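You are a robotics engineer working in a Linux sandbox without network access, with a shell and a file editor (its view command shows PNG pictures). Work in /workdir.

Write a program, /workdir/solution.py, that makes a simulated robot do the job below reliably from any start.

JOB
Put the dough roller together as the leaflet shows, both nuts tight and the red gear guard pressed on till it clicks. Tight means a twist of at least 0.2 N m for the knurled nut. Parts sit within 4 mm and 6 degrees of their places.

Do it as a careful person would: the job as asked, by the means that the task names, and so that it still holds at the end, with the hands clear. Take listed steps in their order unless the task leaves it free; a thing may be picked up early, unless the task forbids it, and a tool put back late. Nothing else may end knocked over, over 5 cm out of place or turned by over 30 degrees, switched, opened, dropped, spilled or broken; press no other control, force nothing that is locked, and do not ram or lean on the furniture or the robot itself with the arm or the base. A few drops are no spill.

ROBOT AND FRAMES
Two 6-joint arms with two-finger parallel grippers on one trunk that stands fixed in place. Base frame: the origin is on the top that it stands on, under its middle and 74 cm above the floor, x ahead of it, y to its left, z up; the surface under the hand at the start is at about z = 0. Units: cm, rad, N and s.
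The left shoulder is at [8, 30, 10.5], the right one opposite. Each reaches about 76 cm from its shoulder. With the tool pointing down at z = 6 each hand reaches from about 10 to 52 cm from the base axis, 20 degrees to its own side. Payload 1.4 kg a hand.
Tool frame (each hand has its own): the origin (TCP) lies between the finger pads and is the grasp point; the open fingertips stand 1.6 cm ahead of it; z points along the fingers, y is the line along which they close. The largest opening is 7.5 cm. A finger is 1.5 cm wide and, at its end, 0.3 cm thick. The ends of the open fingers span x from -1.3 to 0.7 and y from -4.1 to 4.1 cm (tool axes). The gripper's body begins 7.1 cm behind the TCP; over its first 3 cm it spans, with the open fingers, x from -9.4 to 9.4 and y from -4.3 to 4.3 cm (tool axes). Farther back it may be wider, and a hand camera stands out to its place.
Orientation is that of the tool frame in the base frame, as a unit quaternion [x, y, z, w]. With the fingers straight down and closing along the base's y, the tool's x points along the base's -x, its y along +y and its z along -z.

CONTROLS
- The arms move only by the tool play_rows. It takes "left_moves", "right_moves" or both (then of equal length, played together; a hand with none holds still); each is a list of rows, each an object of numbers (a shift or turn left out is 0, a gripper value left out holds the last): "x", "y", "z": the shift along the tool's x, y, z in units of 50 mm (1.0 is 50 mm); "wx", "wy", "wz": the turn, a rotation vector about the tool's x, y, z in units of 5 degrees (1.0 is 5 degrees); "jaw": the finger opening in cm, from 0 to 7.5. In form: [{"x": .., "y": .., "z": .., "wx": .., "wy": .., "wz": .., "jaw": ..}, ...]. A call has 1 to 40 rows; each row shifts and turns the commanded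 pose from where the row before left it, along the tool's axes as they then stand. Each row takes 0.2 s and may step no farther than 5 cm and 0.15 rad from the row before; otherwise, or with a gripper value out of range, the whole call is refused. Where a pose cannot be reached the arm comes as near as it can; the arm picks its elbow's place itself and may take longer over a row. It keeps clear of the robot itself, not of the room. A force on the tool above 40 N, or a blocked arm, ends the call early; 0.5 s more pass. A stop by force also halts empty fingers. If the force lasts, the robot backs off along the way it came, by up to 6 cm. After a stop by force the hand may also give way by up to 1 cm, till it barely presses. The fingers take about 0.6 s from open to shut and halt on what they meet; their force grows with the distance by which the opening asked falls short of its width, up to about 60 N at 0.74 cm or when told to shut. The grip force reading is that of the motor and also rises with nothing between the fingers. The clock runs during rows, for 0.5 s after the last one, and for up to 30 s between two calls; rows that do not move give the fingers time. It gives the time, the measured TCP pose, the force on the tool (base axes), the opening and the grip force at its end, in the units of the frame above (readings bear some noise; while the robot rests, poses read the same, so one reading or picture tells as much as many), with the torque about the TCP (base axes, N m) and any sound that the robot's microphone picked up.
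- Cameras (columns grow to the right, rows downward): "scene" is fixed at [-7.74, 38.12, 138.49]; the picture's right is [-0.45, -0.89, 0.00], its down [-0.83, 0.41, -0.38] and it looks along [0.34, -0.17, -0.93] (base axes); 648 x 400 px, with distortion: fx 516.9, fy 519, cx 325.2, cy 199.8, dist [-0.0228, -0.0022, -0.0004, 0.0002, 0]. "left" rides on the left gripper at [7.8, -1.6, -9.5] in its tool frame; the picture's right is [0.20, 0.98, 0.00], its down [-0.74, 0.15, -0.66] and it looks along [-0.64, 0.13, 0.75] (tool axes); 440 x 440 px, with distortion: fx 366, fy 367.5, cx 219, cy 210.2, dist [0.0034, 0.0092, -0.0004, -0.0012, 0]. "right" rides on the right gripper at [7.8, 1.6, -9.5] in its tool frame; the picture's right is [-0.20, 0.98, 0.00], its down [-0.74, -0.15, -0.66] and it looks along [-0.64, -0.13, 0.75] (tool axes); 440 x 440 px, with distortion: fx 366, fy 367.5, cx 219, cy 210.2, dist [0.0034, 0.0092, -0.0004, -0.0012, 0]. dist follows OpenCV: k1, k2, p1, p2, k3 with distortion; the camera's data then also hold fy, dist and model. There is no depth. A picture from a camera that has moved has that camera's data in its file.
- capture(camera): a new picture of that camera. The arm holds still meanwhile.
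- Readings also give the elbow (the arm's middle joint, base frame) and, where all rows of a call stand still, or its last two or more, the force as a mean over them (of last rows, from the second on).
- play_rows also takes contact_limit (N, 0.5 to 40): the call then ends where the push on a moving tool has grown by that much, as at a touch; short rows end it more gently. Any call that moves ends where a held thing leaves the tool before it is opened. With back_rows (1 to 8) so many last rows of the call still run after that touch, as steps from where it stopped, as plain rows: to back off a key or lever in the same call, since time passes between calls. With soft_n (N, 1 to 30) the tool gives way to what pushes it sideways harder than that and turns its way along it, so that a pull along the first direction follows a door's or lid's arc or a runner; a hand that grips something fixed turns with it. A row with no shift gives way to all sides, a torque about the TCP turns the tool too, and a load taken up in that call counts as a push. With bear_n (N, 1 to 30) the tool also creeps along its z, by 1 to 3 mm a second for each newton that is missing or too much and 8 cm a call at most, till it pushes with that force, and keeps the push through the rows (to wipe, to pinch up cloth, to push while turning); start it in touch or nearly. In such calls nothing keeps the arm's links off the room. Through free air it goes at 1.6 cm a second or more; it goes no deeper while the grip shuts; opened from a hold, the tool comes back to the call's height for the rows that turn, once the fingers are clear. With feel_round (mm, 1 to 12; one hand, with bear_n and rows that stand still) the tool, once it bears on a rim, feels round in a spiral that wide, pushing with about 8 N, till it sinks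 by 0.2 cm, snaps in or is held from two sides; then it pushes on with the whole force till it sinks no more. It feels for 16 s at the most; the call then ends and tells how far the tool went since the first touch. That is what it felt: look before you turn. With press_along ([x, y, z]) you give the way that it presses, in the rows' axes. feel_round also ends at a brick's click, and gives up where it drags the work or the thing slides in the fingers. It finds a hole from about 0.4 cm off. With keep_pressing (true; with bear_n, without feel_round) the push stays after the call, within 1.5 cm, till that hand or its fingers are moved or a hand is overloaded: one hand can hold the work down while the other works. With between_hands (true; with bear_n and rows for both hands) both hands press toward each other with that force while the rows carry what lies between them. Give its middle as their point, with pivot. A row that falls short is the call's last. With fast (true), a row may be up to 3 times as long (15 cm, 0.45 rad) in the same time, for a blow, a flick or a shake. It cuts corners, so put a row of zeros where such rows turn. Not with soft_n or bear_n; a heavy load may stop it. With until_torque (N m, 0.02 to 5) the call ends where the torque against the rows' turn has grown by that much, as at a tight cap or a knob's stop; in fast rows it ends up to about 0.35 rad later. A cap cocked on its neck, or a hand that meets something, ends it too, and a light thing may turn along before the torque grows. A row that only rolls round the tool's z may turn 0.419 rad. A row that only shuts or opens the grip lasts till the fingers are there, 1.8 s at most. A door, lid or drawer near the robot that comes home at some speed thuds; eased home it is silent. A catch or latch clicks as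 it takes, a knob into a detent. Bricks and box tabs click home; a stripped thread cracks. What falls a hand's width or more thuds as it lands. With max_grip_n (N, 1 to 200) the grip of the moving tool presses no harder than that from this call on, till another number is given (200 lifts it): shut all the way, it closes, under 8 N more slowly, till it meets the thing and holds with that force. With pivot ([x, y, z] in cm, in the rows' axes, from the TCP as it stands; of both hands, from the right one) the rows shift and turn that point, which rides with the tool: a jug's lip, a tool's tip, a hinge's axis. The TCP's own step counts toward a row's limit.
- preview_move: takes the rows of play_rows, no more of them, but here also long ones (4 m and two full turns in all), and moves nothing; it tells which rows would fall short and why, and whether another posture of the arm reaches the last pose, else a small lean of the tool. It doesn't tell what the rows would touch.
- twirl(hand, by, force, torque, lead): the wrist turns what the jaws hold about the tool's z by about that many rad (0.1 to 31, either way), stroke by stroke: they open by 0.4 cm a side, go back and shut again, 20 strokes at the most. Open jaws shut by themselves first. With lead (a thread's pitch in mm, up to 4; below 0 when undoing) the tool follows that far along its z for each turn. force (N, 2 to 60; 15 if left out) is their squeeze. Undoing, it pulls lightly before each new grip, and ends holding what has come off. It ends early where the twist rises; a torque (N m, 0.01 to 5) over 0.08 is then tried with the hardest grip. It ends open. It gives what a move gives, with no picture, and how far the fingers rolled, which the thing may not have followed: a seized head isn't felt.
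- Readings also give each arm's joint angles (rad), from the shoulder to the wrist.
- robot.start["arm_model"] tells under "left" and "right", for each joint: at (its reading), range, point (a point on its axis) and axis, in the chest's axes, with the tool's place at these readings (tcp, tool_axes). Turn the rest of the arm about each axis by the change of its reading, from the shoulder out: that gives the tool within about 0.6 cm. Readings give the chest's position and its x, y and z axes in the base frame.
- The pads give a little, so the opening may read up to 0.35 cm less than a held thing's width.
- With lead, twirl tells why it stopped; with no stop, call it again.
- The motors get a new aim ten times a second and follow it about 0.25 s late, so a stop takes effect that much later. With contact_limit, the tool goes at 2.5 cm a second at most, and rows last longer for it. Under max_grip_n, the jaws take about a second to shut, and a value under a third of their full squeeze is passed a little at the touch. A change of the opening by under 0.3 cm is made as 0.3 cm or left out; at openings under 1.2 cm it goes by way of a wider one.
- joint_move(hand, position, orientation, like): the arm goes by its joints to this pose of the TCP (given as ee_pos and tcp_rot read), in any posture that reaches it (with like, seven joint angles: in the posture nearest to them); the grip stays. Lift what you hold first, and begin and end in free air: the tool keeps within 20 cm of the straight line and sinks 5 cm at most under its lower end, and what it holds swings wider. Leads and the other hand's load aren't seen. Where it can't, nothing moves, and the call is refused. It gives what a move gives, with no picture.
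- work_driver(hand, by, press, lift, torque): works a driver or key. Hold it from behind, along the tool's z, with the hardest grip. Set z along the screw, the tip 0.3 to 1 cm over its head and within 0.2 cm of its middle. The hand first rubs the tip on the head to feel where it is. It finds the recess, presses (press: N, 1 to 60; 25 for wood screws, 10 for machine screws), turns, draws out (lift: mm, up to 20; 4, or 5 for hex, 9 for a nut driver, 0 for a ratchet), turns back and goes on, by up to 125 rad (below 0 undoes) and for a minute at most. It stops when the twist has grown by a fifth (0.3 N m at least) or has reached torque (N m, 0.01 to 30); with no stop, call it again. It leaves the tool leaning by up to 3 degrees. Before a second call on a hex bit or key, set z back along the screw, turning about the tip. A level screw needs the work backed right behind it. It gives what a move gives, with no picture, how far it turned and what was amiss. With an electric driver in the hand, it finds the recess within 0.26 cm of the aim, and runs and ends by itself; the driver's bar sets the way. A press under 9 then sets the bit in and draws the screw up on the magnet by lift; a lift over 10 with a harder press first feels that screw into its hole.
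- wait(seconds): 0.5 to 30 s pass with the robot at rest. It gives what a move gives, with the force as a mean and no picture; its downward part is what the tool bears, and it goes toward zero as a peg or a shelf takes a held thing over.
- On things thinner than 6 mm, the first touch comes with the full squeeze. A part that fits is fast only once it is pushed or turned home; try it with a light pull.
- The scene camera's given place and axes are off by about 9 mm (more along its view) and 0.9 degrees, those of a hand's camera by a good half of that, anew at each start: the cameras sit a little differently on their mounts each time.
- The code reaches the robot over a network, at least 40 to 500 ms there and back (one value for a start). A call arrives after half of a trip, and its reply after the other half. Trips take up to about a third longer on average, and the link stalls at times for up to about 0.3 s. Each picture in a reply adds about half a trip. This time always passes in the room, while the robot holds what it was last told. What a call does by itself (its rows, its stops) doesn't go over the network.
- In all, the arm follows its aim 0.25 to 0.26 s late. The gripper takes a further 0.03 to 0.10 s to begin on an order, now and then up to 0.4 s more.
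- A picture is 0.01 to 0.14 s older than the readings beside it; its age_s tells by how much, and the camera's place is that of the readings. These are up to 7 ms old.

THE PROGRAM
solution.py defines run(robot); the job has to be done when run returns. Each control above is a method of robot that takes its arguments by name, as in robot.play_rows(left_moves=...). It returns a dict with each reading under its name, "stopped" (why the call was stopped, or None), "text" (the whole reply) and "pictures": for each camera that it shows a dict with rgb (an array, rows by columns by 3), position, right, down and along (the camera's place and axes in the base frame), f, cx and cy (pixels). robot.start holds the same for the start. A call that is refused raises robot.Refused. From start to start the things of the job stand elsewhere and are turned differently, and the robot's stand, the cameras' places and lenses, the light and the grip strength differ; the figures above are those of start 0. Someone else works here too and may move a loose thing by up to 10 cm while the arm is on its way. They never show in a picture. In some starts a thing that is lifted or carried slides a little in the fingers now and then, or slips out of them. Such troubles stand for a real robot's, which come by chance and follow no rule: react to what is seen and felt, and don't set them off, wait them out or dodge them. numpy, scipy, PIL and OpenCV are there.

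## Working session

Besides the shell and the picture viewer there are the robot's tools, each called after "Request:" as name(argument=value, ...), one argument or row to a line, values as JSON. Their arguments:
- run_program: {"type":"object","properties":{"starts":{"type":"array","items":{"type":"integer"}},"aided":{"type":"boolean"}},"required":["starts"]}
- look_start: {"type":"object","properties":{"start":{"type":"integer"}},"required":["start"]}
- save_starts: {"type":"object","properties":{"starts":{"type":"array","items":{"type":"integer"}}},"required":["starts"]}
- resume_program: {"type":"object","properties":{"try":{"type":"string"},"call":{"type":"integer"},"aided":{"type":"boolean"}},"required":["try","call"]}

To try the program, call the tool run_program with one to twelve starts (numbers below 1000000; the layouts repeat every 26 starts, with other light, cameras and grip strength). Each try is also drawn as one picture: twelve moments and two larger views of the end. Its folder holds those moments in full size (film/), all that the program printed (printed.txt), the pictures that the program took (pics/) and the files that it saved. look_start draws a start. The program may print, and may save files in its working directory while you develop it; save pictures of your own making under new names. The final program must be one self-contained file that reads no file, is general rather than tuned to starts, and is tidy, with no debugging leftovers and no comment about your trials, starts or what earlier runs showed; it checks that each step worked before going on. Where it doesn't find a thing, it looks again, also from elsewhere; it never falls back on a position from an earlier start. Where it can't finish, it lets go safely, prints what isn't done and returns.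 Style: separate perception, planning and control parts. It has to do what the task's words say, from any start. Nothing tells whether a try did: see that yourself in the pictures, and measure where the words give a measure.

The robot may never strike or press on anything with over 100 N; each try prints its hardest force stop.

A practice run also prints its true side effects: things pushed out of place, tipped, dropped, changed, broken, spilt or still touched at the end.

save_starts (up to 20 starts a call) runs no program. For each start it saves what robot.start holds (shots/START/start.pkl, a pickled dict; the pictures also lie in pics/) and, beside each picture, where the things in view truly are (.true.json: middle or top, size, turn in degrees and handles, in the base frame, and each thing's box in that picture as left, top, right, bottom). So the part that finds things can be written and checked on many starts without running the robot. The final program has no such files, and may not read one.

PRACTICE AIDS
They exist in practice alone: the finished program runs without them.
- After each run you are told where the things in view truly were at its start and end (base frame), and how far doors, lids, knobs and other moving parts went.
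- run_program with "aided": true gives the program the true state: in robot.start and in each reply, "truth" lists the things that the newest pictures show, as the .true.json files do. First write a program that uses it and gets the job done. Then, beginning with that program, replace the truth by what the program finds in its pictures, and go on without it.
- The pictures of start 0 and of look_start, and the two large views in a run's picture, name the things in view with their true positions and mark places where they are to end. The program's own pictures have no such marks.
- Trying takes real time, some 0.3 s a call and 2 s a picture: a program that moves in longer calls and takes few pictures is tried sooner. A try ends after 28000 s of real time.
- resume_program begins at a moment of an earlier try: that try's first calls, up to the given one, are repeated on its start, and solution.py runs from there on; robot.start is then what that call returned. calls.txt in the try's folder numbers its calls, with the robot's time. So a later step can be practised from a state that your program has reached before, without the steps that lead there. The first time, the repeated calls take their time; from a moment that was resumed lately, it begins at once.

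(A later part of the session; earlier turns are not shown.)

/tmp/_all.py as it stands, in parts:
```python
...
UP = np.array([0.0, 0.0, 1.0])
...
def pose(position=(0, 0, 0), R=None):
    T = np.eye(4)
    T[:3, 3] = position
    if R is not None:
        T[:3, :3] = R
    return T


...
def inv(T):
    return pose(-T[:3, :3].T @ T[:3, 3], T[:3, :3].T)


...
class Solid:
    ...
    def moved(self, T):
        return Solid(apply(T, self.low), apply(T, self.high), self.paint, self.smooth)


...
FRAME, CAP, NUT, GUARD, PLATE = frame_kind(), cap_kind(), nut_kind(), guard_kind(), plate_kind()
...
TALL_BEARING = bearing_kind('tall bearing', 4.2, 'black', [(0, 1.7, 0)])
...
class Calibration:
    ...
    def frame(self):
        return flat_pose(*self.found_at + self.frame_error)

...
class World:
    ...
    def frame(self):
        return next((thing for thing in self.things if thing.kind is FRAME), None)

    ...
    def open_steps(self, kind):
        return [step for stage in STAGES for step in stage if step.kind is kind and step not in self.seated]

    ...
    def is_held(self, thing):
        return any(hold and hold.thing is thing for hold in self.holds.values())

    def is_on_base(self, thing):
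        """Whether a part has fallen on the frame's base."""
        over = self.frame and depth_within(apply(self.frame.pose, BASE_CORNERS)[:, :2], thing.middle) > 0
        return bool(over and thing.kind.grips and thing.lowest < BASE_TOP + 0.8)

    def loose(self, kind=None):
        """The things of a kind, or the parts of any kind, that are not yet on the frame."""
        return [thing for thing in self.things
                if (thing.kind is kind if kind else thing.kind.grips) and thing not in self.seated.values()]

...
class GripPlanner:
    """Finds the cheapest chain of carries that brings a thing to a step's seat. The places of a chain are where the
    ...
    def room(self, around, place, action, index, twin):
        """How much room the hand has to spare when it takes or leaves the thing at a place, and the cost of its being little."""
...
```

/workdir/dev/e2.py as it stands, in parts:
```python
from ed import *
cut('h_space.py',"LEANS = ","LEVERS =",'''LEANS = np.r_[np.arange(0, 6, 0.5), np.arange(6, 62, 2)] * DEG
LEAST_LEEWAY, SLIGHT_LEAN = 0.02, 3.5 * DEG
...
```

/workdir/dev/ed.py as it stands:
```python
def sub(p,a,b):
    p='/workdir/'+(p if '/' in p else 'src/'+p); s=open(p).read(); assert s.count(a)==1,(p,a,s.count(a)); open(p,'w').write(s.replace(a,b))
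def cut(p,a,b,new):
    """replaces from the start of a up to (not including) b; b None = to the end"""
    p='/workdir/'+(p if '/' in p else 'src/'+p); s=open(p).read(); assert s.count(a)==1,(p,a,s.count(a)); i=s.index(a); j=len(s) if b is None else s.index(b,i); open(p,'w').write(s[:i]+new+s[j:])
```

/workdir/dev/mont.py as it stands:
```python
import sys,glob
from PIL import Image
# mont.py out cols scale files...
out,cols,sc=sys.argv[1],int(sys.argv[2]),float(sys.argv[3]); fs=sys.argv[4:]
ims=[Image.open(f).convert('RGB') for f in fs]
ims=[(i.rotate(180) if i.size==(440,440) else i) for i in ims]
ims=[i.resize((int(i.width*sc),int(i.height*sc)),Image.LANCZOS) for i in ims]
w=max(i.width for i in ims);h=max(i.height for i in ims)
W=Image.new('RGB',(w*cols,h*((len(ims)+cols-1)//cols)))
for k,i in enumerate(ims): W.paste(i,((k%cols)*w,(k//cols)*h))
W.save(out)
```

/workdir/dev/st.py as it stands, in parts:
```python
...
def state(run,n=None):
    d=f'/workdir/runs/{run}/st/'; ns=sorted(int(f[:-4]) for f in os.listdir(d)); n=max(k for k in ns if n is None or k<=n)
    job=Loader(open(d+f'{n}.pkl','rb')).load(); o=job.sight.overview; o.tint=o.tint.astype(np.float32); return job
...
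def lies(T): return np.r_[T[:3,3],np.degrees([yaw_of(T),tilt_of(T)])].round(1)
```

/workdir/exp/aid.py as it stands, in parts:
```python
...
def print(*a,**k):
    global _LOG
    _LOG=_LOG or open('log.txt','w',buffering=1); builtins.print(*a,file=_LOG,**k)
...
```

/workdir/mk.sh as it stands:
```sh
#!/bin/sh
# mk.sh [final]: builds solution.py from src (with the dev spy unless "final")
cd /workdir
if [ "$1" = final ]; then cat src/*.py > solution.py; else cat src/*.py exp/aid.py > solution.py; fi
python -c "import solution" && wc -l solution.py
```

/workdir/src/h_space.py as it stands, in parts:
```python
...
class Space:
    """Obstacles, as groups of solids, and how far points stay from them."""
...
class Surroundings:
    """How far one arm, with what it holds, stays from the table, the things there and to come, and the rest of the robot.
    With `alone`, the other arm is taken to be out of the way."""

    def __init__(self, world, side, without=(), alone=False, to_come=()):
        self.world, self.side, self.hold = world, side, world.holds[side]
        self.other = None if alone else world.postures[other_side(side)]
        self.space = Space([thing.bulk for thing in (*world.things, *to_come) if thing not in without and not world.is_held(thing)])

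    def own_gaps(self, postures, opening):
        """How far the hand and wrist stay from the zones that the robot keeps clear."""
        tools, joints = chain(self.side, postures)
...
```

```bash
cd /workdir/dev; cat > g4.py <<'E'
from st import *
def why(run,kind,n=None,top=6):
    job=state(run,n); w=job.world
    for g in w.loose(kind):
        if np.linalg.norm(g.middle-w.frame.middle)>25: continue
        P=GripPlanner(w,g,w.open_steps(kind)[0]); print(run,'frame',lies(w.frame.pose),'thing',lies(g.pose),'in frame',lies(inv(w.frame.pose)@g.pose),'lowest %.2f'%g.lowest,g.exact,w.is_on_base(g))
        out=[]
        for i,(side,grip) in enumerate(P.grips):
            for t in range(len(P.twins)):
                c=P.costs[P.START,P.TAKE,i,t]
                if np.isfinite(c):
                    r,rc=P.room(P.now,P.START,P.TAKE,i,t); T=inv(w.frame.pose)@g.pose@P.twins[t]@grip.pose
                    out.append((-r,f'   {side} w{grip.width} z{T[:3,2].round(1)} y{T[:3,1].round(1)} x{T[:3,0].round(1)} reach {c:.1f} room {r:.2f}'))
        print('  ',len(out),'reachable'); [print(l) for _,l in sorted(out)[:top]]
if __name__=='__main__':
    why('037_start215',TALL_BEARING); why('037_start220',NUT); why('037_start228',TALL_BEARING)
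E
python g4.py; grep -a -A12 "SABOTAGE \[-3.92" ../runs/037_start227/log.txt | cut -c1-160; grep -a -B14 "#546 found_on" ../runs/037_start227/log.txt | cut -c1-120
```

```text
037_start215 frame [ 29.4 -16.8   0.   10.9   0. ] thing [ 24.6 -13.4   1.4  10.6   0.3] in frame [-4.   4.2  1.4 -0.3  0.3] lowest 1.45 True True
   140 reachable
   right w2.4 z[-0.  0. -1.] y[-1.  0.  0.] x[-0. -1. -0.] reach 0.0 room -0.62
   right w2.4 z[-0.  0. -1.] y[-1.  0.  0.] x[-0. -1. -0.] reach 0.0 room -0.62
   right w2.4 z[-0.  -0.2 -1. ] y[-1.  0.  0.] x[-0.  -1.   0.2] reach 0.0 room -0.73
   right w2.4 z[-0.  -0.2 -1. ] y[-1.  0.  0.] x[-0.  -1.   0.2] reach 0.0 room -0.73
   left w2.4 z[-0.  -0.8 -0.6] y[ 1. -0. -0.] x[ 0.   0.6 -0.8] reach 0.1 room -0.78
   left w2.4 z[-0.  -0.8 -0.6] y[ 1. -0. -0.] x[ 0.   0.6 -0.8] reach 0.1 room -0.78
037_start220 frame [  36.4   13.6    0.  -164.6    0. ] thing [ 24.3  17.9   3.2  -2.8 179.2] in frame [ 10.5  -7.4   3.2 161.8 179.2] lowest 1.45 True True
   48 reachable
   left w2.7 z[-0.6 -0.2 -0.8] y[-0.4  0.9  0. ] x[-0.7 -0.3  0.6] reach 0.0 room -0.13
   left w2.7 z[-0.6 -0.  -0.8] y[-0.  1. -0.] x[-0.8 -0.   0.6] reach 0.0 room -0.14
   right w2.7 z[-0.6 -0.2 -0.8] y[ 0.4 -0.9 -0. ] x[ 0.7  0.3 -0.6] reach 0.3 room -0.29
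   left w2.7 z[-0.6 -0.2 -0.8] y[ 0.4 -0.9 -0. ] x[ 0.7  0.3 -0.6] reach 0.0 room -0.29
   right w2.7 z[-0.7 -0.3 -0.6] y[ 0.4 -0.9 -0. ] x[ 0.6  0.2 -0.8] reach 0.3 room -0.30
   left w2.7 z[-0.7 -0.3 -0.6] y[ 0.4 -0.9 -0. ] x[ 0.6  0.2 -0.8] reach 0.2 room -0.30
037_start228 frame [ 19.3 -12.3   0.   10.5   0. ] thing [  8.7  -3.1   1.6 130.9  89. ] in frame [ -8.7  11.    1.6 120.3  89. ] lowest 0.44 True False
   12 reachable
   right w3.6 z[-0.2  0.6 -0.8] y[-0.9 -0.4  0. ] x[ 0.3 -0.7 -0.6] reach 0.0 room -1.52
   right w3.6 z[-0.2  0.6 -0.8] y[-0.9 -0.4  0. ] x[ 0.3 -0.7 -0.6] reach 0.0 room -1.52
   left w3.6 z[ 0.3 -0.7 -0.7] y[ 0.9  0.4 -0. ] x[-0.3  0.6 -0.7] reach 0.0 room -1.81
   left w3.6 z[ 0.3 -0.7 -0.7] y[ 0.9  0.4 -0. ] x[-0.3  0.6 -0.7] reach 0.0 room -1.81
   left w3.6 z[ 0.3 -0.7 -0.6] y[ 0.9  0.4 -0. ] x[-0.2  0.6 -0.8] reach 0.0 room -1.92
   left w3.6 z[ 0.3 -0.7 -0.6] y[ 0.9  0.4 -0. ] x[-0.2  0.6 -0.8] reach 0.0 room -1.92
SABOTAGE [-3.92 -3.92 14.6 ]
  #377 l {}  [47.84, 19.31, 17.16] F [-0.4, 0.2, -0.5] M [-0.01, 0.03, -0.01] o 6.0 {'heard': 'thud'}
  #378 DROP nut [  47.9   19.3   15.  -175.5    0.5] in frame [-4.  -3.8 15.  99.8  0.5]
Setback: the nut slipped out of the fingers
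  #378 free_hands False
SAVED 380 t890 cpu 242
  #383 frame l 0.64/387 [44.5 23.6 -0.1 84.5  0.3]
  #385 frame l 0.64/374 [44.6 23.6 -0.  84.6  0.3]
  #387 recognise nut True 0.78/335  [74.5 24.7  0.  -0.   0.2] 
== #387 t929 carry nut left cost 14.4 final from [ 74.5  24.7   0.  180.    0.2] to [  47.7   30.5   12.4 -175.5    0. ] grip [  1.2   0.    1.9 162.5   0.  -77
  #389 r {'seconds': 1.2}  [35.1, -27.42, 24.23] F [1.1, 0.0, 0.4] M [-0.03, 0.0, -0.01] o 3.48 
  #390 thing nut True 0.65/357 [ 74.6  24.4   0.2 180.    0.2]
  #393 l {'max_grip_n': 200}  [73.41, 24.53, 1.86] F [-2.9, 0.2, -0.2] M [-0.05, -0.02, -0.01] o 2.58 
  #520 recognise nut False 0.00/0 UNFACED [  47.9   19.3    1.4 -175.5    0.5] 
  #522 frame l 0.59/293 [44.8 23.5  0.2 84.3  0.4]
  #522 recognise nut False 0.00/0 UNFACED [  47.9   19.3    1.4 -175.5    0.5] 
  #522 - nut [  47.9   19.3    1.4 -175.5    0.5]
Setback: the nut is not where it was
  #522 free_hands False
SAVED 524 t1279 cpu 310
== #533 hunt nut
  #536 frame l 0.64/455 [44.5 23.5 -0.  84.4  0.2]
  #536 thing nut False 0.20/337 [46.3 16.2 12.4 84.4  0.2]
     off_seat None
  #538 frame l 0.62/470 [44.6 23.4  0.  84.4  0.7]
  #538 thing nut False 0.20/317 [46.3 16.2 12.5 84.4  0.7]
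     off_seat None
  #546 found_on_base False
```

```bash
cd /workdir; grep -a -n "does not go in\|does not click\|no free path" runs/037_start*/log.txt | cut -c1-100; f=runs/037_start222/log.txt; n=$(grep -a -n "plain roll does not go" $f | cut -d: -f1); sed -n "$((n-75)),$((n))p" $f | grep -a "==\|off z\|STOP\|Setb" | sed 's/  */ /g' | cut -c1-170
```

```text
runs/037_start214/log.txt:764:Setback: the guard does not click
runs/037_start219/log.txt:200:Setback: no free path for the left arm
runs/037_start222/log.txt:213:Setback: the plain roll does not go in
 off z12.4 [-0.07 -0.02 -0.78] 0.4deg frame 0.64/173 F [ 0.6 -3.3 -2.1]
 off z12.4 [-0. -0.11 -0.25] 0.3deg frame 0.64/176 F [ 0.4 -0.5 -2.8]
 off z9.1 [ 0.33 -0.14 2.67] 1.2deg frame 0.63/169 F [-0.7 -2.2 -3.2]
 off z9.1 [-0.07 0.06 2.54] 1.0deg frame 0.66/173 F [ 0.7 -0.8 -2.3]
 off z9.1 [-0.01 -0.2 0.48] 0.9deg frame 0.59/160 F [ 1.5 -3.6 -2.8]
 off z9.1 [-0.12 0.11 -0.16] 0.6deg frame 0.60/218 F [-1. -0.8 -3.1]
 off z9.1 [-0.12 0.12 -0.17] 0.6deg frame 0.59/217 F [-1. -0.8 -3.1]
 off z6.1 [-0.08 -0.19 1.93] 0.6deg frame 0.63/213 F [-0.1 -1.3 -3.8]
 #153 l {'contact_limit': 8} STOP:row 6 (left hand): touch [27.06, -4.27, 7.42] F [-2.1, 3.3, -1.0] M [-0.42, -0.24, -0.01] o 3.94 
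 #154 l {'contact_limit': 8} STOP:row 3 (left hand): touch [27.11, -4.17, 7.39] F [-4.8, 5.6, -3.3] M [-0.35, -0.34, 0.01] o 3.94 
 off z6.1 [-0.11 -0.24 1.01] 0.9deg frame 0.65/208 F [-4.8 5.6 -3.3]
 off z6.1 [-0.12 -0.03 0.98] 0.7deg frame 0.65/207 F [-0.2 0.1 3.2]
 off z6.1 [0.08 0.13 0.75] 0.6deg frame 0.63/211 F [-2.2 2.5 0.8]
 #160 l {'contact_limit': 8} STOP:row 4 (left hand): touch [26.67, -4.15, 7.17] F [-0.6, 0.9, -0.7] M [-0.08, -0.29, 0.02] o 3.94 
 #161 l {'contact_limit': 8} STOP:row 2 (left hand): touch [26.59, -4.18, 7.23] F [-0.2, 1.1, -1.7] M [-0.05, -0.13, -0.02] o 3.94 
 off z6.1 [0.18 0.17 0.8 ] 0.3deg frame 0.64/209 F [-0.2 1.1 -1.7]
 off z6.1 [-0.11 0.11 0.85] 1.2deg frame 0.65/214 F [-1.8 2.6 2.3]
 off z6.1 [-0.04 -0.12 0.99] 0.8deg frame 0.62/209 F [-2. -1.9 5. ]
 off z6.1 [ 0.09 -0.08 0.87] 0.9deg frame 0.62/202 F [-1.8 2.9 1.6]
 off z6.1 [-0.12 -0.09 0.98] 0.6deg frame 0.65/211 F [-1. -0.7 3.6]
 off z6.1 [-0.09 -0.12 1.02] 0.8deg frame 0.63/211 F [-2.1 2. 2.6]
 off z6.1 [ 0.05 -0.06 0.81] 1.2deg frame 0.62/203 F [-1.9 2.4 1. ]
 off z6.1 [0.08 0.06 0.86] 0.6deg frame 0.60/213 F [-1.4 -2.1 4.7]
 off z6.1 [-0.1 0.16 0.81] 1.0deg frame 0.64/214 F [-2.6 4.7 1.2]
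 off z6.1 [ 0.08 -0.01 0.99] 0.6deg frame 0.63/207 F [-3.4 2.2 1.8]
 off z6.1 [-0.01 -0. 0.88] 1.1deg frame 0.62/212 F [ 0.4 -2.2 4.5]
 off z6.1 [-0.03 0.12 0.82] 1.2deg frame 0.62/221 F [-0.5 -3.4 3.7]
 off z6.1 [-0.01 0.1 0.84] 1.0deg frame 0.63/207 F [-2.4 1.8 1.9]
 off z6.1 [0.09 0.04 0.83] 1.1deg frame 0.61/208 F [-1.3 -2. 3.6]
Setback: the plain roll does not go in
```

```bash
cd /workdir; f=runs/037_start214/log.txt; n=$(grep -a -n "guard does not click" $f | cut -d: -f1); m=$(grep -a -n "carry guard" $f | head -1| cut -d: -f1); sed -n "${m},$((n+50))p" $f | grep -a "==\|off z\|STOP\|Setb\|press\|held" | sed 's/  */ /g' | cut -c1-190
```

```text
== #742 t1742 carry guard left cost 3.6 final from [ 20.2 52.9 0.3 -25.6 0.6] to [42.3 23.4 1.4 -2.4 0. ] grip [ 0. 0. 9.7 0. 170. 0. ] 5.6
 #749 held True 0.79/414 [ 1.62 0.04 9.59 0.58 -170.01 0.34]
 #751 held True 0.73/230 [ 1.62 0.04 9.59 0.58 -170.01 0.34]
 off z3.7 [-0.05 0.15 1.48] 0.7deg frame 0.65/61 F [4.2 0. 0.9]
 #753 held True 0.80/172 [ 1.62 0.04 9.59 0.58 -170.01 0.34]
 off z3.7 [-0.11 -0.08 0.05] 0.3deg frame 0.65/79 F [1.5 0.1 1.1]
 #755 held True 0.82/141 [ 1.62 0.04 9.59 0.58 -170.01 0.34]
 off z3.7 [ 0.38 0.03 -0.35] 0.7deg frame 0.64/155 F [ 2.3 -0.4 -0.1]
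 #756 held True 0.81/141 [ 1.62 0.04 9.59 0.58 -170.01 0.34]
 off z3.7 [ 0.38 0.03 -0.34] 0.7deg frame 0.64/155 F [ 2.3 -0.4 -0.1]
 #758 held True 0.81/131 [ 1.62 0.04 9.59 0.58 -170.01 0.34]
 off z3.7 [-0.08 0.01 -0.4 ] 0.7deg frame 0.65/181 F [1.8 0. 0.5]
 #760 held True 0.82/122 [ 1.62 0.04 9.59 0.58 -170.01 0.34]
 off z2.0 [ 0.01 -0.09 0.68] 0.2deg frame 0.65/182 F [1.6 0.3 1.1]
 #762 held True 0.85/118 [ 1.24 0.05 9.78 0.57 -171.07 0.41]
 off z2.0 [ 0.36 -0.02 -0.16] 0.9deg frame 0.66/184 F [ 1.7 -1.2 0.6]
 #763 held True 0.85/118 [ 1.24 0.05 9.78 0.57 -171.07 0.41]
 off z1.8 [ 0.71 -0.02 0.1 ] 0.9deg frame 0.66/185 F [ 1.7 -1.2 0.6]
 #765 held True 0.84/120 [ 1.24 0.05 9.78 0.57 -171.07 0.41]
 off z1.8 [0.38 0.03 0.2 ] 1.0deg frame 0.68/197 F [1.5 0. 0.3]
 #767 held True 0.78/118 [ 1.24 0.05 9.78 0.57 -171.07 0.41]
 off z1.8 [0.29 0.1 1.02] 0.9deg frame 0.65/208 F [0.6 0.2 3.6]
 #769 held True 0.77/120 [ 1.24 0.05 9.78 0.57 -171.07 0.41]
 off z1.8 [-0.09 0.1 1.02] 0.3deg frame 0.67/213 F [-3.6 0.6 0.2]
 #771 held True 0.79/118 [ 1.24 0.05 9.78 0.57 -171.07 0.41]
 off z1.8 [-0.1 0.08 1.03] 0.3deg frame 0.66/211 F [1. 0.2 5. ]
 #773 held True 0.84/120 [ 1.24 0.05 9.78 0.57 -171.07 0.41]
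 off z1.8 [-0.11 0. 1.03] 0.3deg frame 0.66/212 F [ 1.5 -0.6 3.8]
 #775 held True 0.83/120 [ 1.24 0.05 9.78 0.57 -171.07 0.41]
 off z1.8 [-0.03 -0.08 1.05] 0.1deg frame 0.67/213 F [ 0.5 -0.7 4.1]
 #777 held True 0.82/120 [ 1.24 0.05 9.78 0.57 -171.07 0.41]
 off z1.8 [-0.07 -0.03 1.04] 0.3deg frame 0.67/211 F [ 3.2 -0.1 4.9]
 #779 held True 0.83/120 [ 1.24 0.05 9.78 0.57 -171.07 0.41]
 off z1.8 [-0.05 -0.06 1.04] 0.2deg frame 0.66/213 F [ 4.8 -0.9 6.5]
 #781 held True 0.83/120 [ 1.24 0.05 9.78 0.57 -171.07 0.41]
 off z1.8 [-0.09 -0.05 1.05] 0.2deg frame 0.66/215 F [ 1.5 -1.4 4.7]
 #783 held True 0.80/118 [ 1.24 0.05 9.78 0.57 -171.07 0.41]
 off z1.8 [-0.05 0.04 1.03] 0.3deg frame 0.67/210 F [2.2 0.2 5.7]
 #785 held True 0.83/118 [ 1.24 0.05 9.78 0.57 -171.07 0.41]
 off z1.8 [-0.07 -0.05 1.03] 0.1deg frame 0.66/213 F [-2. 0.2 2.6]
 #787 held True 0.78/118 [ 1.24 0.05 9.78 0.57 -171.07 0.41]
 off z1.8 [ 0.02 -0.01 1.03] 0.3deg frame 0.68/209 F [ 3.5 -0.6 3.8]
Setback: the guard does not click
 #792 held True 0.80/414 [ 1.63 0.04 9.6 0.68 -169.92 0.37]
 #794 l {'contact_limit': 6} STOP:row 7 (left hand): touch [31.75, 37.83, 9.52] F [0.1, 0.3, 0.4] M [0.01, 0.04, -0.02] o 5.51 
 #795 l {'contact_limit': 6} STOP:row 4 (left hand): touch [31.74, 37.82, 9.51] F [-1.8, -1.4, -0.5] M [0.0, 0.06, 0.0] o 5.51 
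== #805 t1885 carry guard left cost 3.7 final from [ 31.9 38.2 0. -25. 0.5] to [42.2 23.5 1.4 -2.5 0. ] grip [ 0. 0. 11.3 0. 170. 0. ] 5.6
 #812 held True 0.81/458 [ 1.92 -0.05 11.01 0.17 -169.87 -0.33]
 #814 held True 0.74/281 [ 1.92 -0.05 11.01 0.17 -169.87 -0.33]
 off z3.7 [0.16 0.27 1.05] 0.7deg frame 0.71/38 F [ 1.2 -0.2 0.4]
 #816 held True 0.75/213 [ 1.92 -0.05 11.01 0.17 -169.87 -0.33]
 off z3.7 [-0.21 -0.06 -0.26] 0.7deg frame 0.66/63 F [ 5.5 -0.1 2.8]
 #818 held True 0.74/186 [ 1.92 -0.05 11.01 0.17 -169.87 -0.33]
 off z3.7 [ 0.4 0.06 -0.36] 0.4deg frame 0.67/125 F [1.6 0. 0.9]
 #819 held True 0.74/186 [ 1.92 -0.05 11.01 0.17 -169.87 -0.33]
 off z3.7 [ 0.4 0.06 -0.36] 0.5deg frame 0.67/125 F [1.6 0. 0.9]
 #821 held True 0.75/169 [ 1.92 -0.05 11.01 0.17 -169.87 -0.33]
 off z3.7 [-0.14 0.07 -0.19] 0.3deg frame 0.64/155 F [-0.5 0.6 -1. ]
 #823 held True 0.74/150 [ 1.92 -0.05 11.01 0.17 -169.87 -0.33]
 off z2.0 [-0.03 -0.2 0.58] 0.3deg frame 0.65/172 F [5.6 0.4 1.3]
 #825 held True 0.76/140 [ 1.92 -0.05 11.01 0.17 -169.87 -0.33]
 off z2.0 [-0.08 -0.07 -0.06] 0.4deg frame 0.64/181 F [ 5.7 -1.2 2.1]
 #826 held True 0.76/140 [ 1.92 -0.05 11.01 0.17 -169.87 -0.33]
 off z1.8 [ 0.28 -0.07 0.19] 0.4deg frame 0.64/180 F [ 5.7 -1.2 2.1]
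 #828 held True 0.74/134 [ 1.92 -0.05 11.01 0.17 -169.87 -0.33]
 off z1.8 [ 0.12 -0.06 0.17] 0.3deg frame 0.63/194 F [ 1. 0. -0.8]
 #833 press True [-0.21 0.01 -0.49] [ 3.2 -1.8 14.3]
== #845 t1945 carry plate left cost 2.5 final from [42.7 5.5 0.1 -8.2 0.7] to [31.9 17.4 7.6 -2.3 0. ] grip [ -5.6 -0.1 2.3 127.3 127.3 0. ] 0.4
 #854 held True 0.79/328 [ 0.14 5.59 2.21 -127.34 -127.15 0.09]
 #856 held True 0.78/266 [ 0.14 5.59 2.21 -127.34 -127.15 0.09]
```

```bash
cd /workdir; f=runs/037_start222/log.txt; grep -a "carry plain\|carry short" $f | sed 's/  */ /g' | cut -c1-200;  n=$(grep -a -n "plain roll does not go" $f | cut -d: -f1); sed -n "$((n-90)),$((n+50))p" $f | grep -a "held" | sed 's/  */ /g' | cut -c1-90 | awk '{k=$5$6$7$8$9$10; if(k!=p)print; p=k}'; ls runs/037_start222/ov | sort -n | awk '$1+0>140 && $1+0<235' | tr '\n' ' '
```

```text
== #31 t74 carry short bearing right cost 3.5 final from [ 44.4 -20.4 -0.1 -70.6 0.9] to [ 29.4 -11. 4.5 -61.1 0. ] grip [ 0. -0.4 2. -116.4 116.4 20.5] 2.4
== #50 t131 carry short bearing right cost 3.6 final from [ 12.9 -43.1 -0.1 131.1 1.5] to [ 29.4 -11.1 4.5 -61.1 0. ] grip [ 0. -0.4 2. -116.4 116.4 20.5] 2.4
== #57 t157 carry short bearing right cost 3.5 final from [ 13.6 -49.8 -0.1 -43.2 1.4] to [ 29.4 -11.1 4.5 118.9 0. ] grip [ 0. 0.4 2. 116.4 116.4 -20.5] 2.4
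== #87 t237 carry short bearing left cost 9.0 stop from [ 20.3 -4.1 1.4 -61. 0.8] to [ 22. 14. -0. -65.6 0. ] grip [ -0.9 0. 1.9 0. 180. 0. ] 3.6
== #104 t281 carry short bearing left cost 3.0 final from [ 22. 14.3 -0.1 114.5 1. ] to [ 22.6 1.4 4.5 118.7 0. ] grip [ 0. 0.1 1.9 127.3 -127.3 0. ] 2.4
== #128 t331 carry plain roll left cost 3.0 final from [ 33.7 25.1 4.6 -99.5 0.4] to [ 26. -4.8 6.1 118.7 15. ] grip [ 0.2 0. 0.7 179.3 0. -15.7] 4.0
== #206 t532 carry plain roll left cost 3.8 final from [ 30.1 38. 2. -115.5 0.8] to [ 26. -5. 6.1 118.7 0. ] grip [ 1.4 0. 0.7 179.3 0. -15.7] 4.0
 #121 held True 0.57/101 [ 0. 0. 1.83 -126.59 126.86 -0.2 ]
 #135 held True 0.48/291 [ 0.05 0.07 0.66 -179.37 -1.16 14.16]
 #137 held True 0.48/268 [ 0.28 0. 0.43 -179.31 -0.42 15.49]
 #143 held True 0.69/248 [ 0.56 -0. 0.33 -179.41 -0.64 14.02]
 #172 held True 0.71/209 [ 0.55 0. 0.34 -179.45 -0.52 13.58]
 #213 held True 0.66/352 [ -1.04 -0.02 0.8 -179.19 -0.11 17.02]
 #229 held True 0.77/224 [ -0.97 -0.02 0.73 179.1 -0.13 -17.87]
 #243 held True 0.68/322 [ 0.53 -0.01 3.46 121.68 -122.13 -10.92]
141.jpg 143.jpg 145.jpg 147.jpg 149.jpg 150.jpg 152.jpg 155.jpg 157.jpg 159.jpg 162.jpg 164.jpg 166.jpg 168.jpg 170.jpg 172.jpg 174.jpg 176.jpg 178.jpg 180.jpg 182.jpg 184.jpg 186.jpg 188.jpg 193.jpg 202.jpg 204.jpg 206.jpg 208.jpg 213.jpg 215.jpg 217.jpg 219.jpg 221.jpg 223.jpg 224.jpg 226.jpg 229.jpg 232.jpg 
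```

```bash
cd /workdir; python dev/mont.py /tmp/m.png 3 0.6 runs/037_start222/ov/{126,162,226}.jpg 2>&1 | tail -1; ls runs/037_start222/ov | sort -n | awk '$1+0>118 && $1+0<130' | tr '\n' ' '; f=runs/037_start222/log.txt; n=$(grep -a -n "#206 t532" $f | cut -d: -f1); sed -n "$n,$((n+45))p" $f | grep -a "off z\|off_seat" | sed 's/  */ /g' | cut -c1-90
```

```text
FileNotFoundError: [Errno 2] No such file or directory: 'runs/037_start222/ov/126.jpg'
119.jpg 121.jpg 124.jpg 128.jpg  off z12.4 [ 0.34 -0.02 0.6 ] 2.7deg frame 0.70/346 F [ 0.1 0.8 -3. ]
 off z12.4 [ 0.04 -0.03 -0.56] 1.0deg frame 0.68/355 F [ 2.1 -3. -1.6]
 off z12.4 [ 0. -0.03 0.05] 0.5deg frame 0.69/345 F [ 2.8 -2.8 -2.7]
 off z9.1 [-0.03 -0.1 2.31] 0.5deg frame 0.67/371 F [ 0.3 -1.2 -3.8]
 off z9.1 [ 0.04 -0.12 0.15] 0.5deg frame 0.65/383 F [ 0.8 -2.8 -3.3]
 off z9.1 [ 0.05 -0.12 0.15] 0.5deg frame 0.64/383 F [ 0.8 -2.8 -3.3]
 off z6.1 [-0.02 0.25 1.98] 0.6deg frame 0.61/341 F [ 0.6 -0.3 -4.5]
 off z6.1 [0.26 0.09 0.17] 0.2deg frame 0.55/187 F [-1.5 1. -3.6]
 off_seat [ 0.33 0.05 0.19 -0. -0.41 -0.14]
```

```bash
cd /workdir; python dev/mont.py /tmp/m.png 3 0.6 runs/037_start222/ov/{124,162,226}.jpg 2>&1 | tail -1
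```

```text
(no output)
```

View /tmp/m.png

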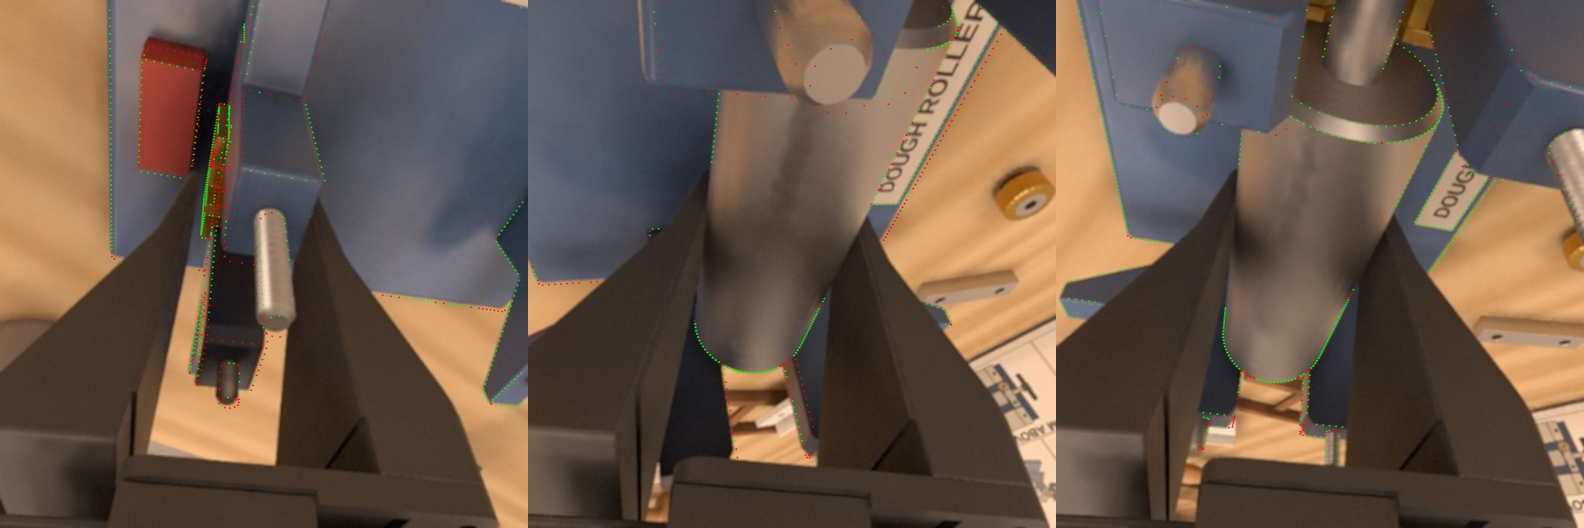

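```bash
cd /workdir/dev; cat > _e.py <<'E'
from ed import *
sub('h_space.py','''    With `alone`, the other arm is taken to be out of the way."""
''','''    With `alone`, the other arm is taken to be out of the way. The fingertips may graze the base to take a part off it."""
''')
sub('h_space.py',"""        self.space = Space([thing.bulk for thing in (*world.things, *to_come) if thing not in without and not world.is_held(thing)])
""","""        bulks = {thing: thing.bulk for thing in (*world.things, *to_come) if thing not in without and not world.is_held(thing)}
        if any(map(world.is_on_base, without)):
            bulks[world.frame][0] = bulks[world.frame][0].moved(pose(-0.4 * UP))
        self.space = Space(bulks.values())
""")
E
python _e.py; python g4.py 2>&1 | cut -c1-150 | head -14; grep -a "SABOT\|carry\|Setback\|found_on" ../runs/037_start218/log.txt | sed -n '/SABOTAGE \[ 0.76/,/SABOTAGE \[ 0.86/p' | sed 's/  */ /g' | cut -c1-190
```

```text
037_start215 frame [ 29.4 -16.8   0.   10.9   0. ] thing [ 24.6 -13.4   1.4  10.6   0.3] in frame [-4.   4.2  1.4 -0.3  0.3] lowest 1.45 True True
   140 reachable
   right w2.4 z[-0.  0. -1.] y[-1.  0.  0.] x[-0. -1. -0.] reach 0.0 room -0.62
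   right w2.4 z[-0.  0. -1.] y[-1.  0.  0.] x[-0. -1. -0.] reach 0.0 room -0.62
   right w2.4 z[-0.  -0.2 -1. ] y[-1.  0.  0.] x[-0.  -1.   0.2] reach 0.0 room -0.73
   right w2.4 z[-0.  -0.2 -1. ] y[-1.  0.  0.] x[-0.  -1.   0.2] reach 0.0 room -0.73
   left w2.4 z[-0.  -0.8 -0.6] y[ 1. -0. -0.] x[ 0.   0.6 -0.8] reach 0.1 room -0.78
   left w2.4 z[-0.  -0.8 -0.6] y[ 1. -0. -0.] x[ 0.   0.6 -0.8] reach 0.1 room -0.78
037_start220 frame [  36.4   13.6    0.  -164.6    0. ] thing [ 24.3  17.9   3.2  -2.8 179.2] in frame [ 10.5  -7.4   3.2 161.8 179.2] lowest 1.45 Tru
   48 reachable
   left w2.7 z[-0.6 -0.2 -0.8] y[-0.4  0.9  0. ] x[-0.7 -0.3  0.6] reach 0.0 room 0.27
   left w2.7 z[-0.6 -0.  -0.8] y[-0.  1. -0.] x[-0.8 -0.   0.6] reach 0.0 room 0.26
   right w2.7 z[-0.7 -0.3 -0.6] y[ 0.4 -0.9 -0. ] x[ 0.6  0.2 -0.8] reach 0.3 room 0.10
   left w2.7 z[-0.7 -0.3 -0.6] y[ 0.4 -0.9 -0. ] x[ 0.6  0.2 -0.8] reach 0.2 room 0.10
SABOTAGE [ 0.76 -4.65 13.19]
Setback: the cap slipped out of the fingers
== #295 t672 carry cap left cost 2.8 final from [ 27.8 12.2 2.4 -167.7 2.3] to [ 33.8 20.4 11.2 -78.4 0. ] grip [ 0. -2.7 1.9 -122. 122. 10.7] 1.8
Setback: the fingers missed the cap
== #314 t726 carry cap left cost 7.1 stop from [ 29.8 13.9 6.1 116.8 85.2] to [ 24. -1.2 3.9 -177.7 90. ] grip [ 0.8 3.7 0.6 -47.3 -95.8 95.8] 1.2
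Setback: the cap is not where the hand expects it
Setback: the cap is not where it was
== #328 t769 carry cap right cost 8.9 stop from [ 44.6 -24.9 -0.4 158.1 1.3] to [26. -4. 0. 43.8 0. ] grip [ 0. -2.9 1.9 -122. -122. -10.7] 1.8
== #346 t809 carry cap left cost 2.9 final from [26.7 -3.8 0.2 42.3 0.1] to [ 33.9 20.4 11.2 101.6 0. ] grip [ 0. -2.3 1.9 122. 122. -10.7] 1.8
 #382 found_on_base True
== #384 t882 carry cap left cost 4.5 final from [27.9 11.6 1.6 11.8 3.7] to [ 36.7 6.5 11.2 101.6 0. ] grip [ 0. -2.1 2. 116.4 116.4 -20.5] 1.8
Setback: the fingers do not get round the cap
== #396 t916 carry cap left cost 4.1 final from [27.8 11.5 1.6 12.5 5.2] to [ 36.7 6.4 11.2 101.6 0. ] grip [ 0. 2.9 2. 116.4 116.4 -20.5] 1.8
Setback: the fingers missed the cap
== #407 t948 carry cap left cost 4.4 final from [ 27.4 13.3 2.3 -168.2 1.1] to [ 36.7 6.4 11.2 -78.5 0. ] grip [ 0. 2.1 2. -116.4 116.4 20.5] 1.8
Setback: the fingers do not get round the cap
Setback: no way to bring the cap to its place
== #426 t1005 carry cap left cost 7.0 final from [ 30.2 15. 1.5 -29.4 3.7] to [ 36.7 6.4 11.2 -78.5 0. ] grip [ 0. -3.2 1.9 -110.4 110.4 29.6] 1.8
== #448 t1049 carry nut left cost 2.8 final from [ 20.9 7.9 -0. 101.6 0.4] to [ 31.4 19.8 12.4 161.5 0. ] grip [ 0.2 0. 2.1 179.3 0. -15.7] 2.7
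SABOTAGE [ 0.86 -5.81 12.75]
```

```bash
cd /workdir; rm sabotage.txt; ./mk.sh; grep -a -h -o "'heard': '[^']*'" runs/03[5-7]*/log.txt | sort | uniq -c; for f in runs/036_start{55,61,69}/log.txt; do grep -a "until_torque\|tighten" $f | sed 's/  */ /g; s/.*tighten/T/; s/{.until_torque.: 0.33}//; s/\[[^]]*\] F \[[^]]*\]//; s/(left hand)//; s/(right hand)//; s/the torque.*asked/TQ/' | cut -c1-75 | tr '\n' '|'; echo; done
```

```text
2893 solution.py
     21 'heard': 'snap'
     20 'heard': 'thud'
T left 41| #337 l   M [0.03, -0.08, 0.07] o 2.58 | #344 l   M [-0.04, -0.05, 0.11] o 2.55 | #351 l   M [-0.17, 0.13, 0.1] o 2.55 | #358 l   M [-0.11, 0.08, 0.05] o 2.55 | #365 l   M [0.07, 0.04, 0.04] o 2.55 | #372 l   M [0.15, -0.2, 0.08] o 2.55 | #379 l   M [-0.03, -0.21, 0.07] o 2.55 | #386 l   M [0.01, -0.05, 0.06] o 2.55 | #393 l  STOP:row 30 : TQ  M [-0.02, -0.06, -0.01] o 2.55 | #399 l  STOP:row 6 : TQ  M [-0.08, 0.14, -0.01] o 2.55 |T left 41| #432 l   M [-0.1, -0.42, 0.09] o 2.58 | #439 l   M [-0.09, -0.18, 0.03] o 2.58 | #446 l   M [-0.15, -0.23, 0.1] o 2.55 | #453 l   M [-0.17, 0.0, 0.04] o 2.55 | #460 l   M [0.02, -0.01, 0.09] o 2.55 | #467 l   M [-0.12, -0.2, 0.07] o 2.55 | #474 l   M [-0.2, -0.33, 0.12] o 2.55 | #481 l   M [-0.22, -0.14, 0.06] o 2.55 | #488 l   M [-0.22, -0.27, 0.12] o 2.55 | #495 l  STOP:row 5 : TQ  M [0.01, -0.15, 0.02] o 2.55 |
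T right 42| #278 r   M [-0.17, 0.09, 0.06] o 2.61 | #279 r   M [0.03, -0.1, 0.09] o 2.61 | #286 r   M [-0.05, -0.05, 0.08] o 2.61 | #287 r   M [-0.14, 0.02, 0.07] o 2.61 | #294 r   M [-0.1, 0.01, 0.05] o 2.58 | #295 r   M [0.06, -0.37, 0.02] o 2.58 | #302 r   M [-0.01, -0.04, 0.07] o 2.55 | #303 r   M [-0.12, 0.07, 0.03] o 2.55 | #310 r   M [-0.13, 0.12, 0.1] o 2.55 | #311 r   M [0.13, -0.22, 0.06] o 2.55 | #318 r   M [0.0, 0.01, -0.02] o 2.58 | #319 r   M [0.02, -0.11, 0.09] o 2.58 | #326 r   M [0.28, -0.34, 0.06] o 2.61 | #327 r   M [0.17, -0.33, 0.07] o 2.61 | #334 r   M [-0.19, 0.33, 0.07] o 2.61 | #335 r   M [0.11, -0.29, -0.01] o 2.61 | #342 r  STOP:row 23 : TQ  M [-0.02, -0.01, -0.01] o 2.58 | #348 r  STOP:row 3 : TQ  M [-0.13, -0.04, -0.1] o 2.55 |T right 36| #380 r   M [-0.18, -0.13, 0.07] o 2.55 | #386 r   M [-0.03, -0.04, 0.1] o 2.55 | #392 r   M [-0.08, 0.22, 0.03] o 2.55 | #398 r   M [-0.02, 0.14, 0.05] o 2.55 | #404 r   M [-0.19, 0.07, 0.04] o 2.55 | #410 r   M [-0.06, 0.11, 0.04] o 2.55 | #416 r   M [0.05, 0.3, 0.01] o 2.55 | #422 r   M [-0.1, 0.21, 0.11] o 2.55 | #428 r   M [-0.06, 0.11, 0.06] o 2.55 | #434 r  STOP:row 34 : TQ  M [0.01, -0.04, -0.01] o 2.55 | #440 r  STOP:row 4 : TQ  M [0.0, 0.1, -0.07] o 2.55 |
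T left 41| #281 l   M [0.0, 0.12, 0.01] o 2.58 | #288 l   M [-0.1, 0.13, 0.11] o 2.58 | #295 l   M [0.0, -0.34, 0.07] o 2.58 | #302 l   M [0.01, 0.04, 0.06] o 2.58 | #309 l   M [-0.07, 0.27, 0.05] o 2.58 | #316 l   M [0.02, -0.46, 0.06] o 2.57 | #323 l   M [-0.04, -0.23, 0.06] o 2.56 | #330 l   M [-0.03, -0.16, 0.08] o 2.55 | #337 l  STOP:row 31 : TQ  M [-0.09, 0.09, -0.01] o 2.55 | #343 l  STOP:row 3 : TQ  M [0.19, -0.22, -0.04] o 2.56 |T left 42| #374 l   M [0.02, 0.11, 0.05] o 2.55 | #375 l   M [-0.24, 0.09, 0.06] o 2.55 | #382 l   M [-0.12, 0.05, 0.05] o 2.55 | #383 l   M [-0.18, -0.29, 0.07] o 2.55 | #390 l   M [-0.11, -0.35, 0.0] o 2.57 | #391 l   M [-0.07, -0.3, 0.03] o 2.57 | #398 l   M [-0.21, -0.26, 0.1] o 2.6 | #399 l   M [-0.19, -0.07, 0.07] o 2.6 | #406 l   M [-0.12, -0.05, 0.09] o 2.61 | #407 l   M [-0.18, -0.16, 0.04] o 2.61 | #414 l   M [-0.26, -0.35, 0.04] o 2.58 | #415 l   M [-0.02, 0.0, 0.07] o 2.58 | #422 l   M [-0.21, -0.27, 0.03] o 2.54 | #423 l   M [-0.22, -0.27, 0.07] o 2.54 | #430 l   M [-0.16, -0.26, 0.04] o 2.56 | #431 l   M [-0.17, -0.11, 0.05] o 2.56 | #438 l  STOP:row 25 : TQ  M [-0.2, 0.02, -0.01] o 2.54 | #444 l  STOP:row 3 : TQ  M [0.07, 0.19, -0.08] o 2.58 |
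```

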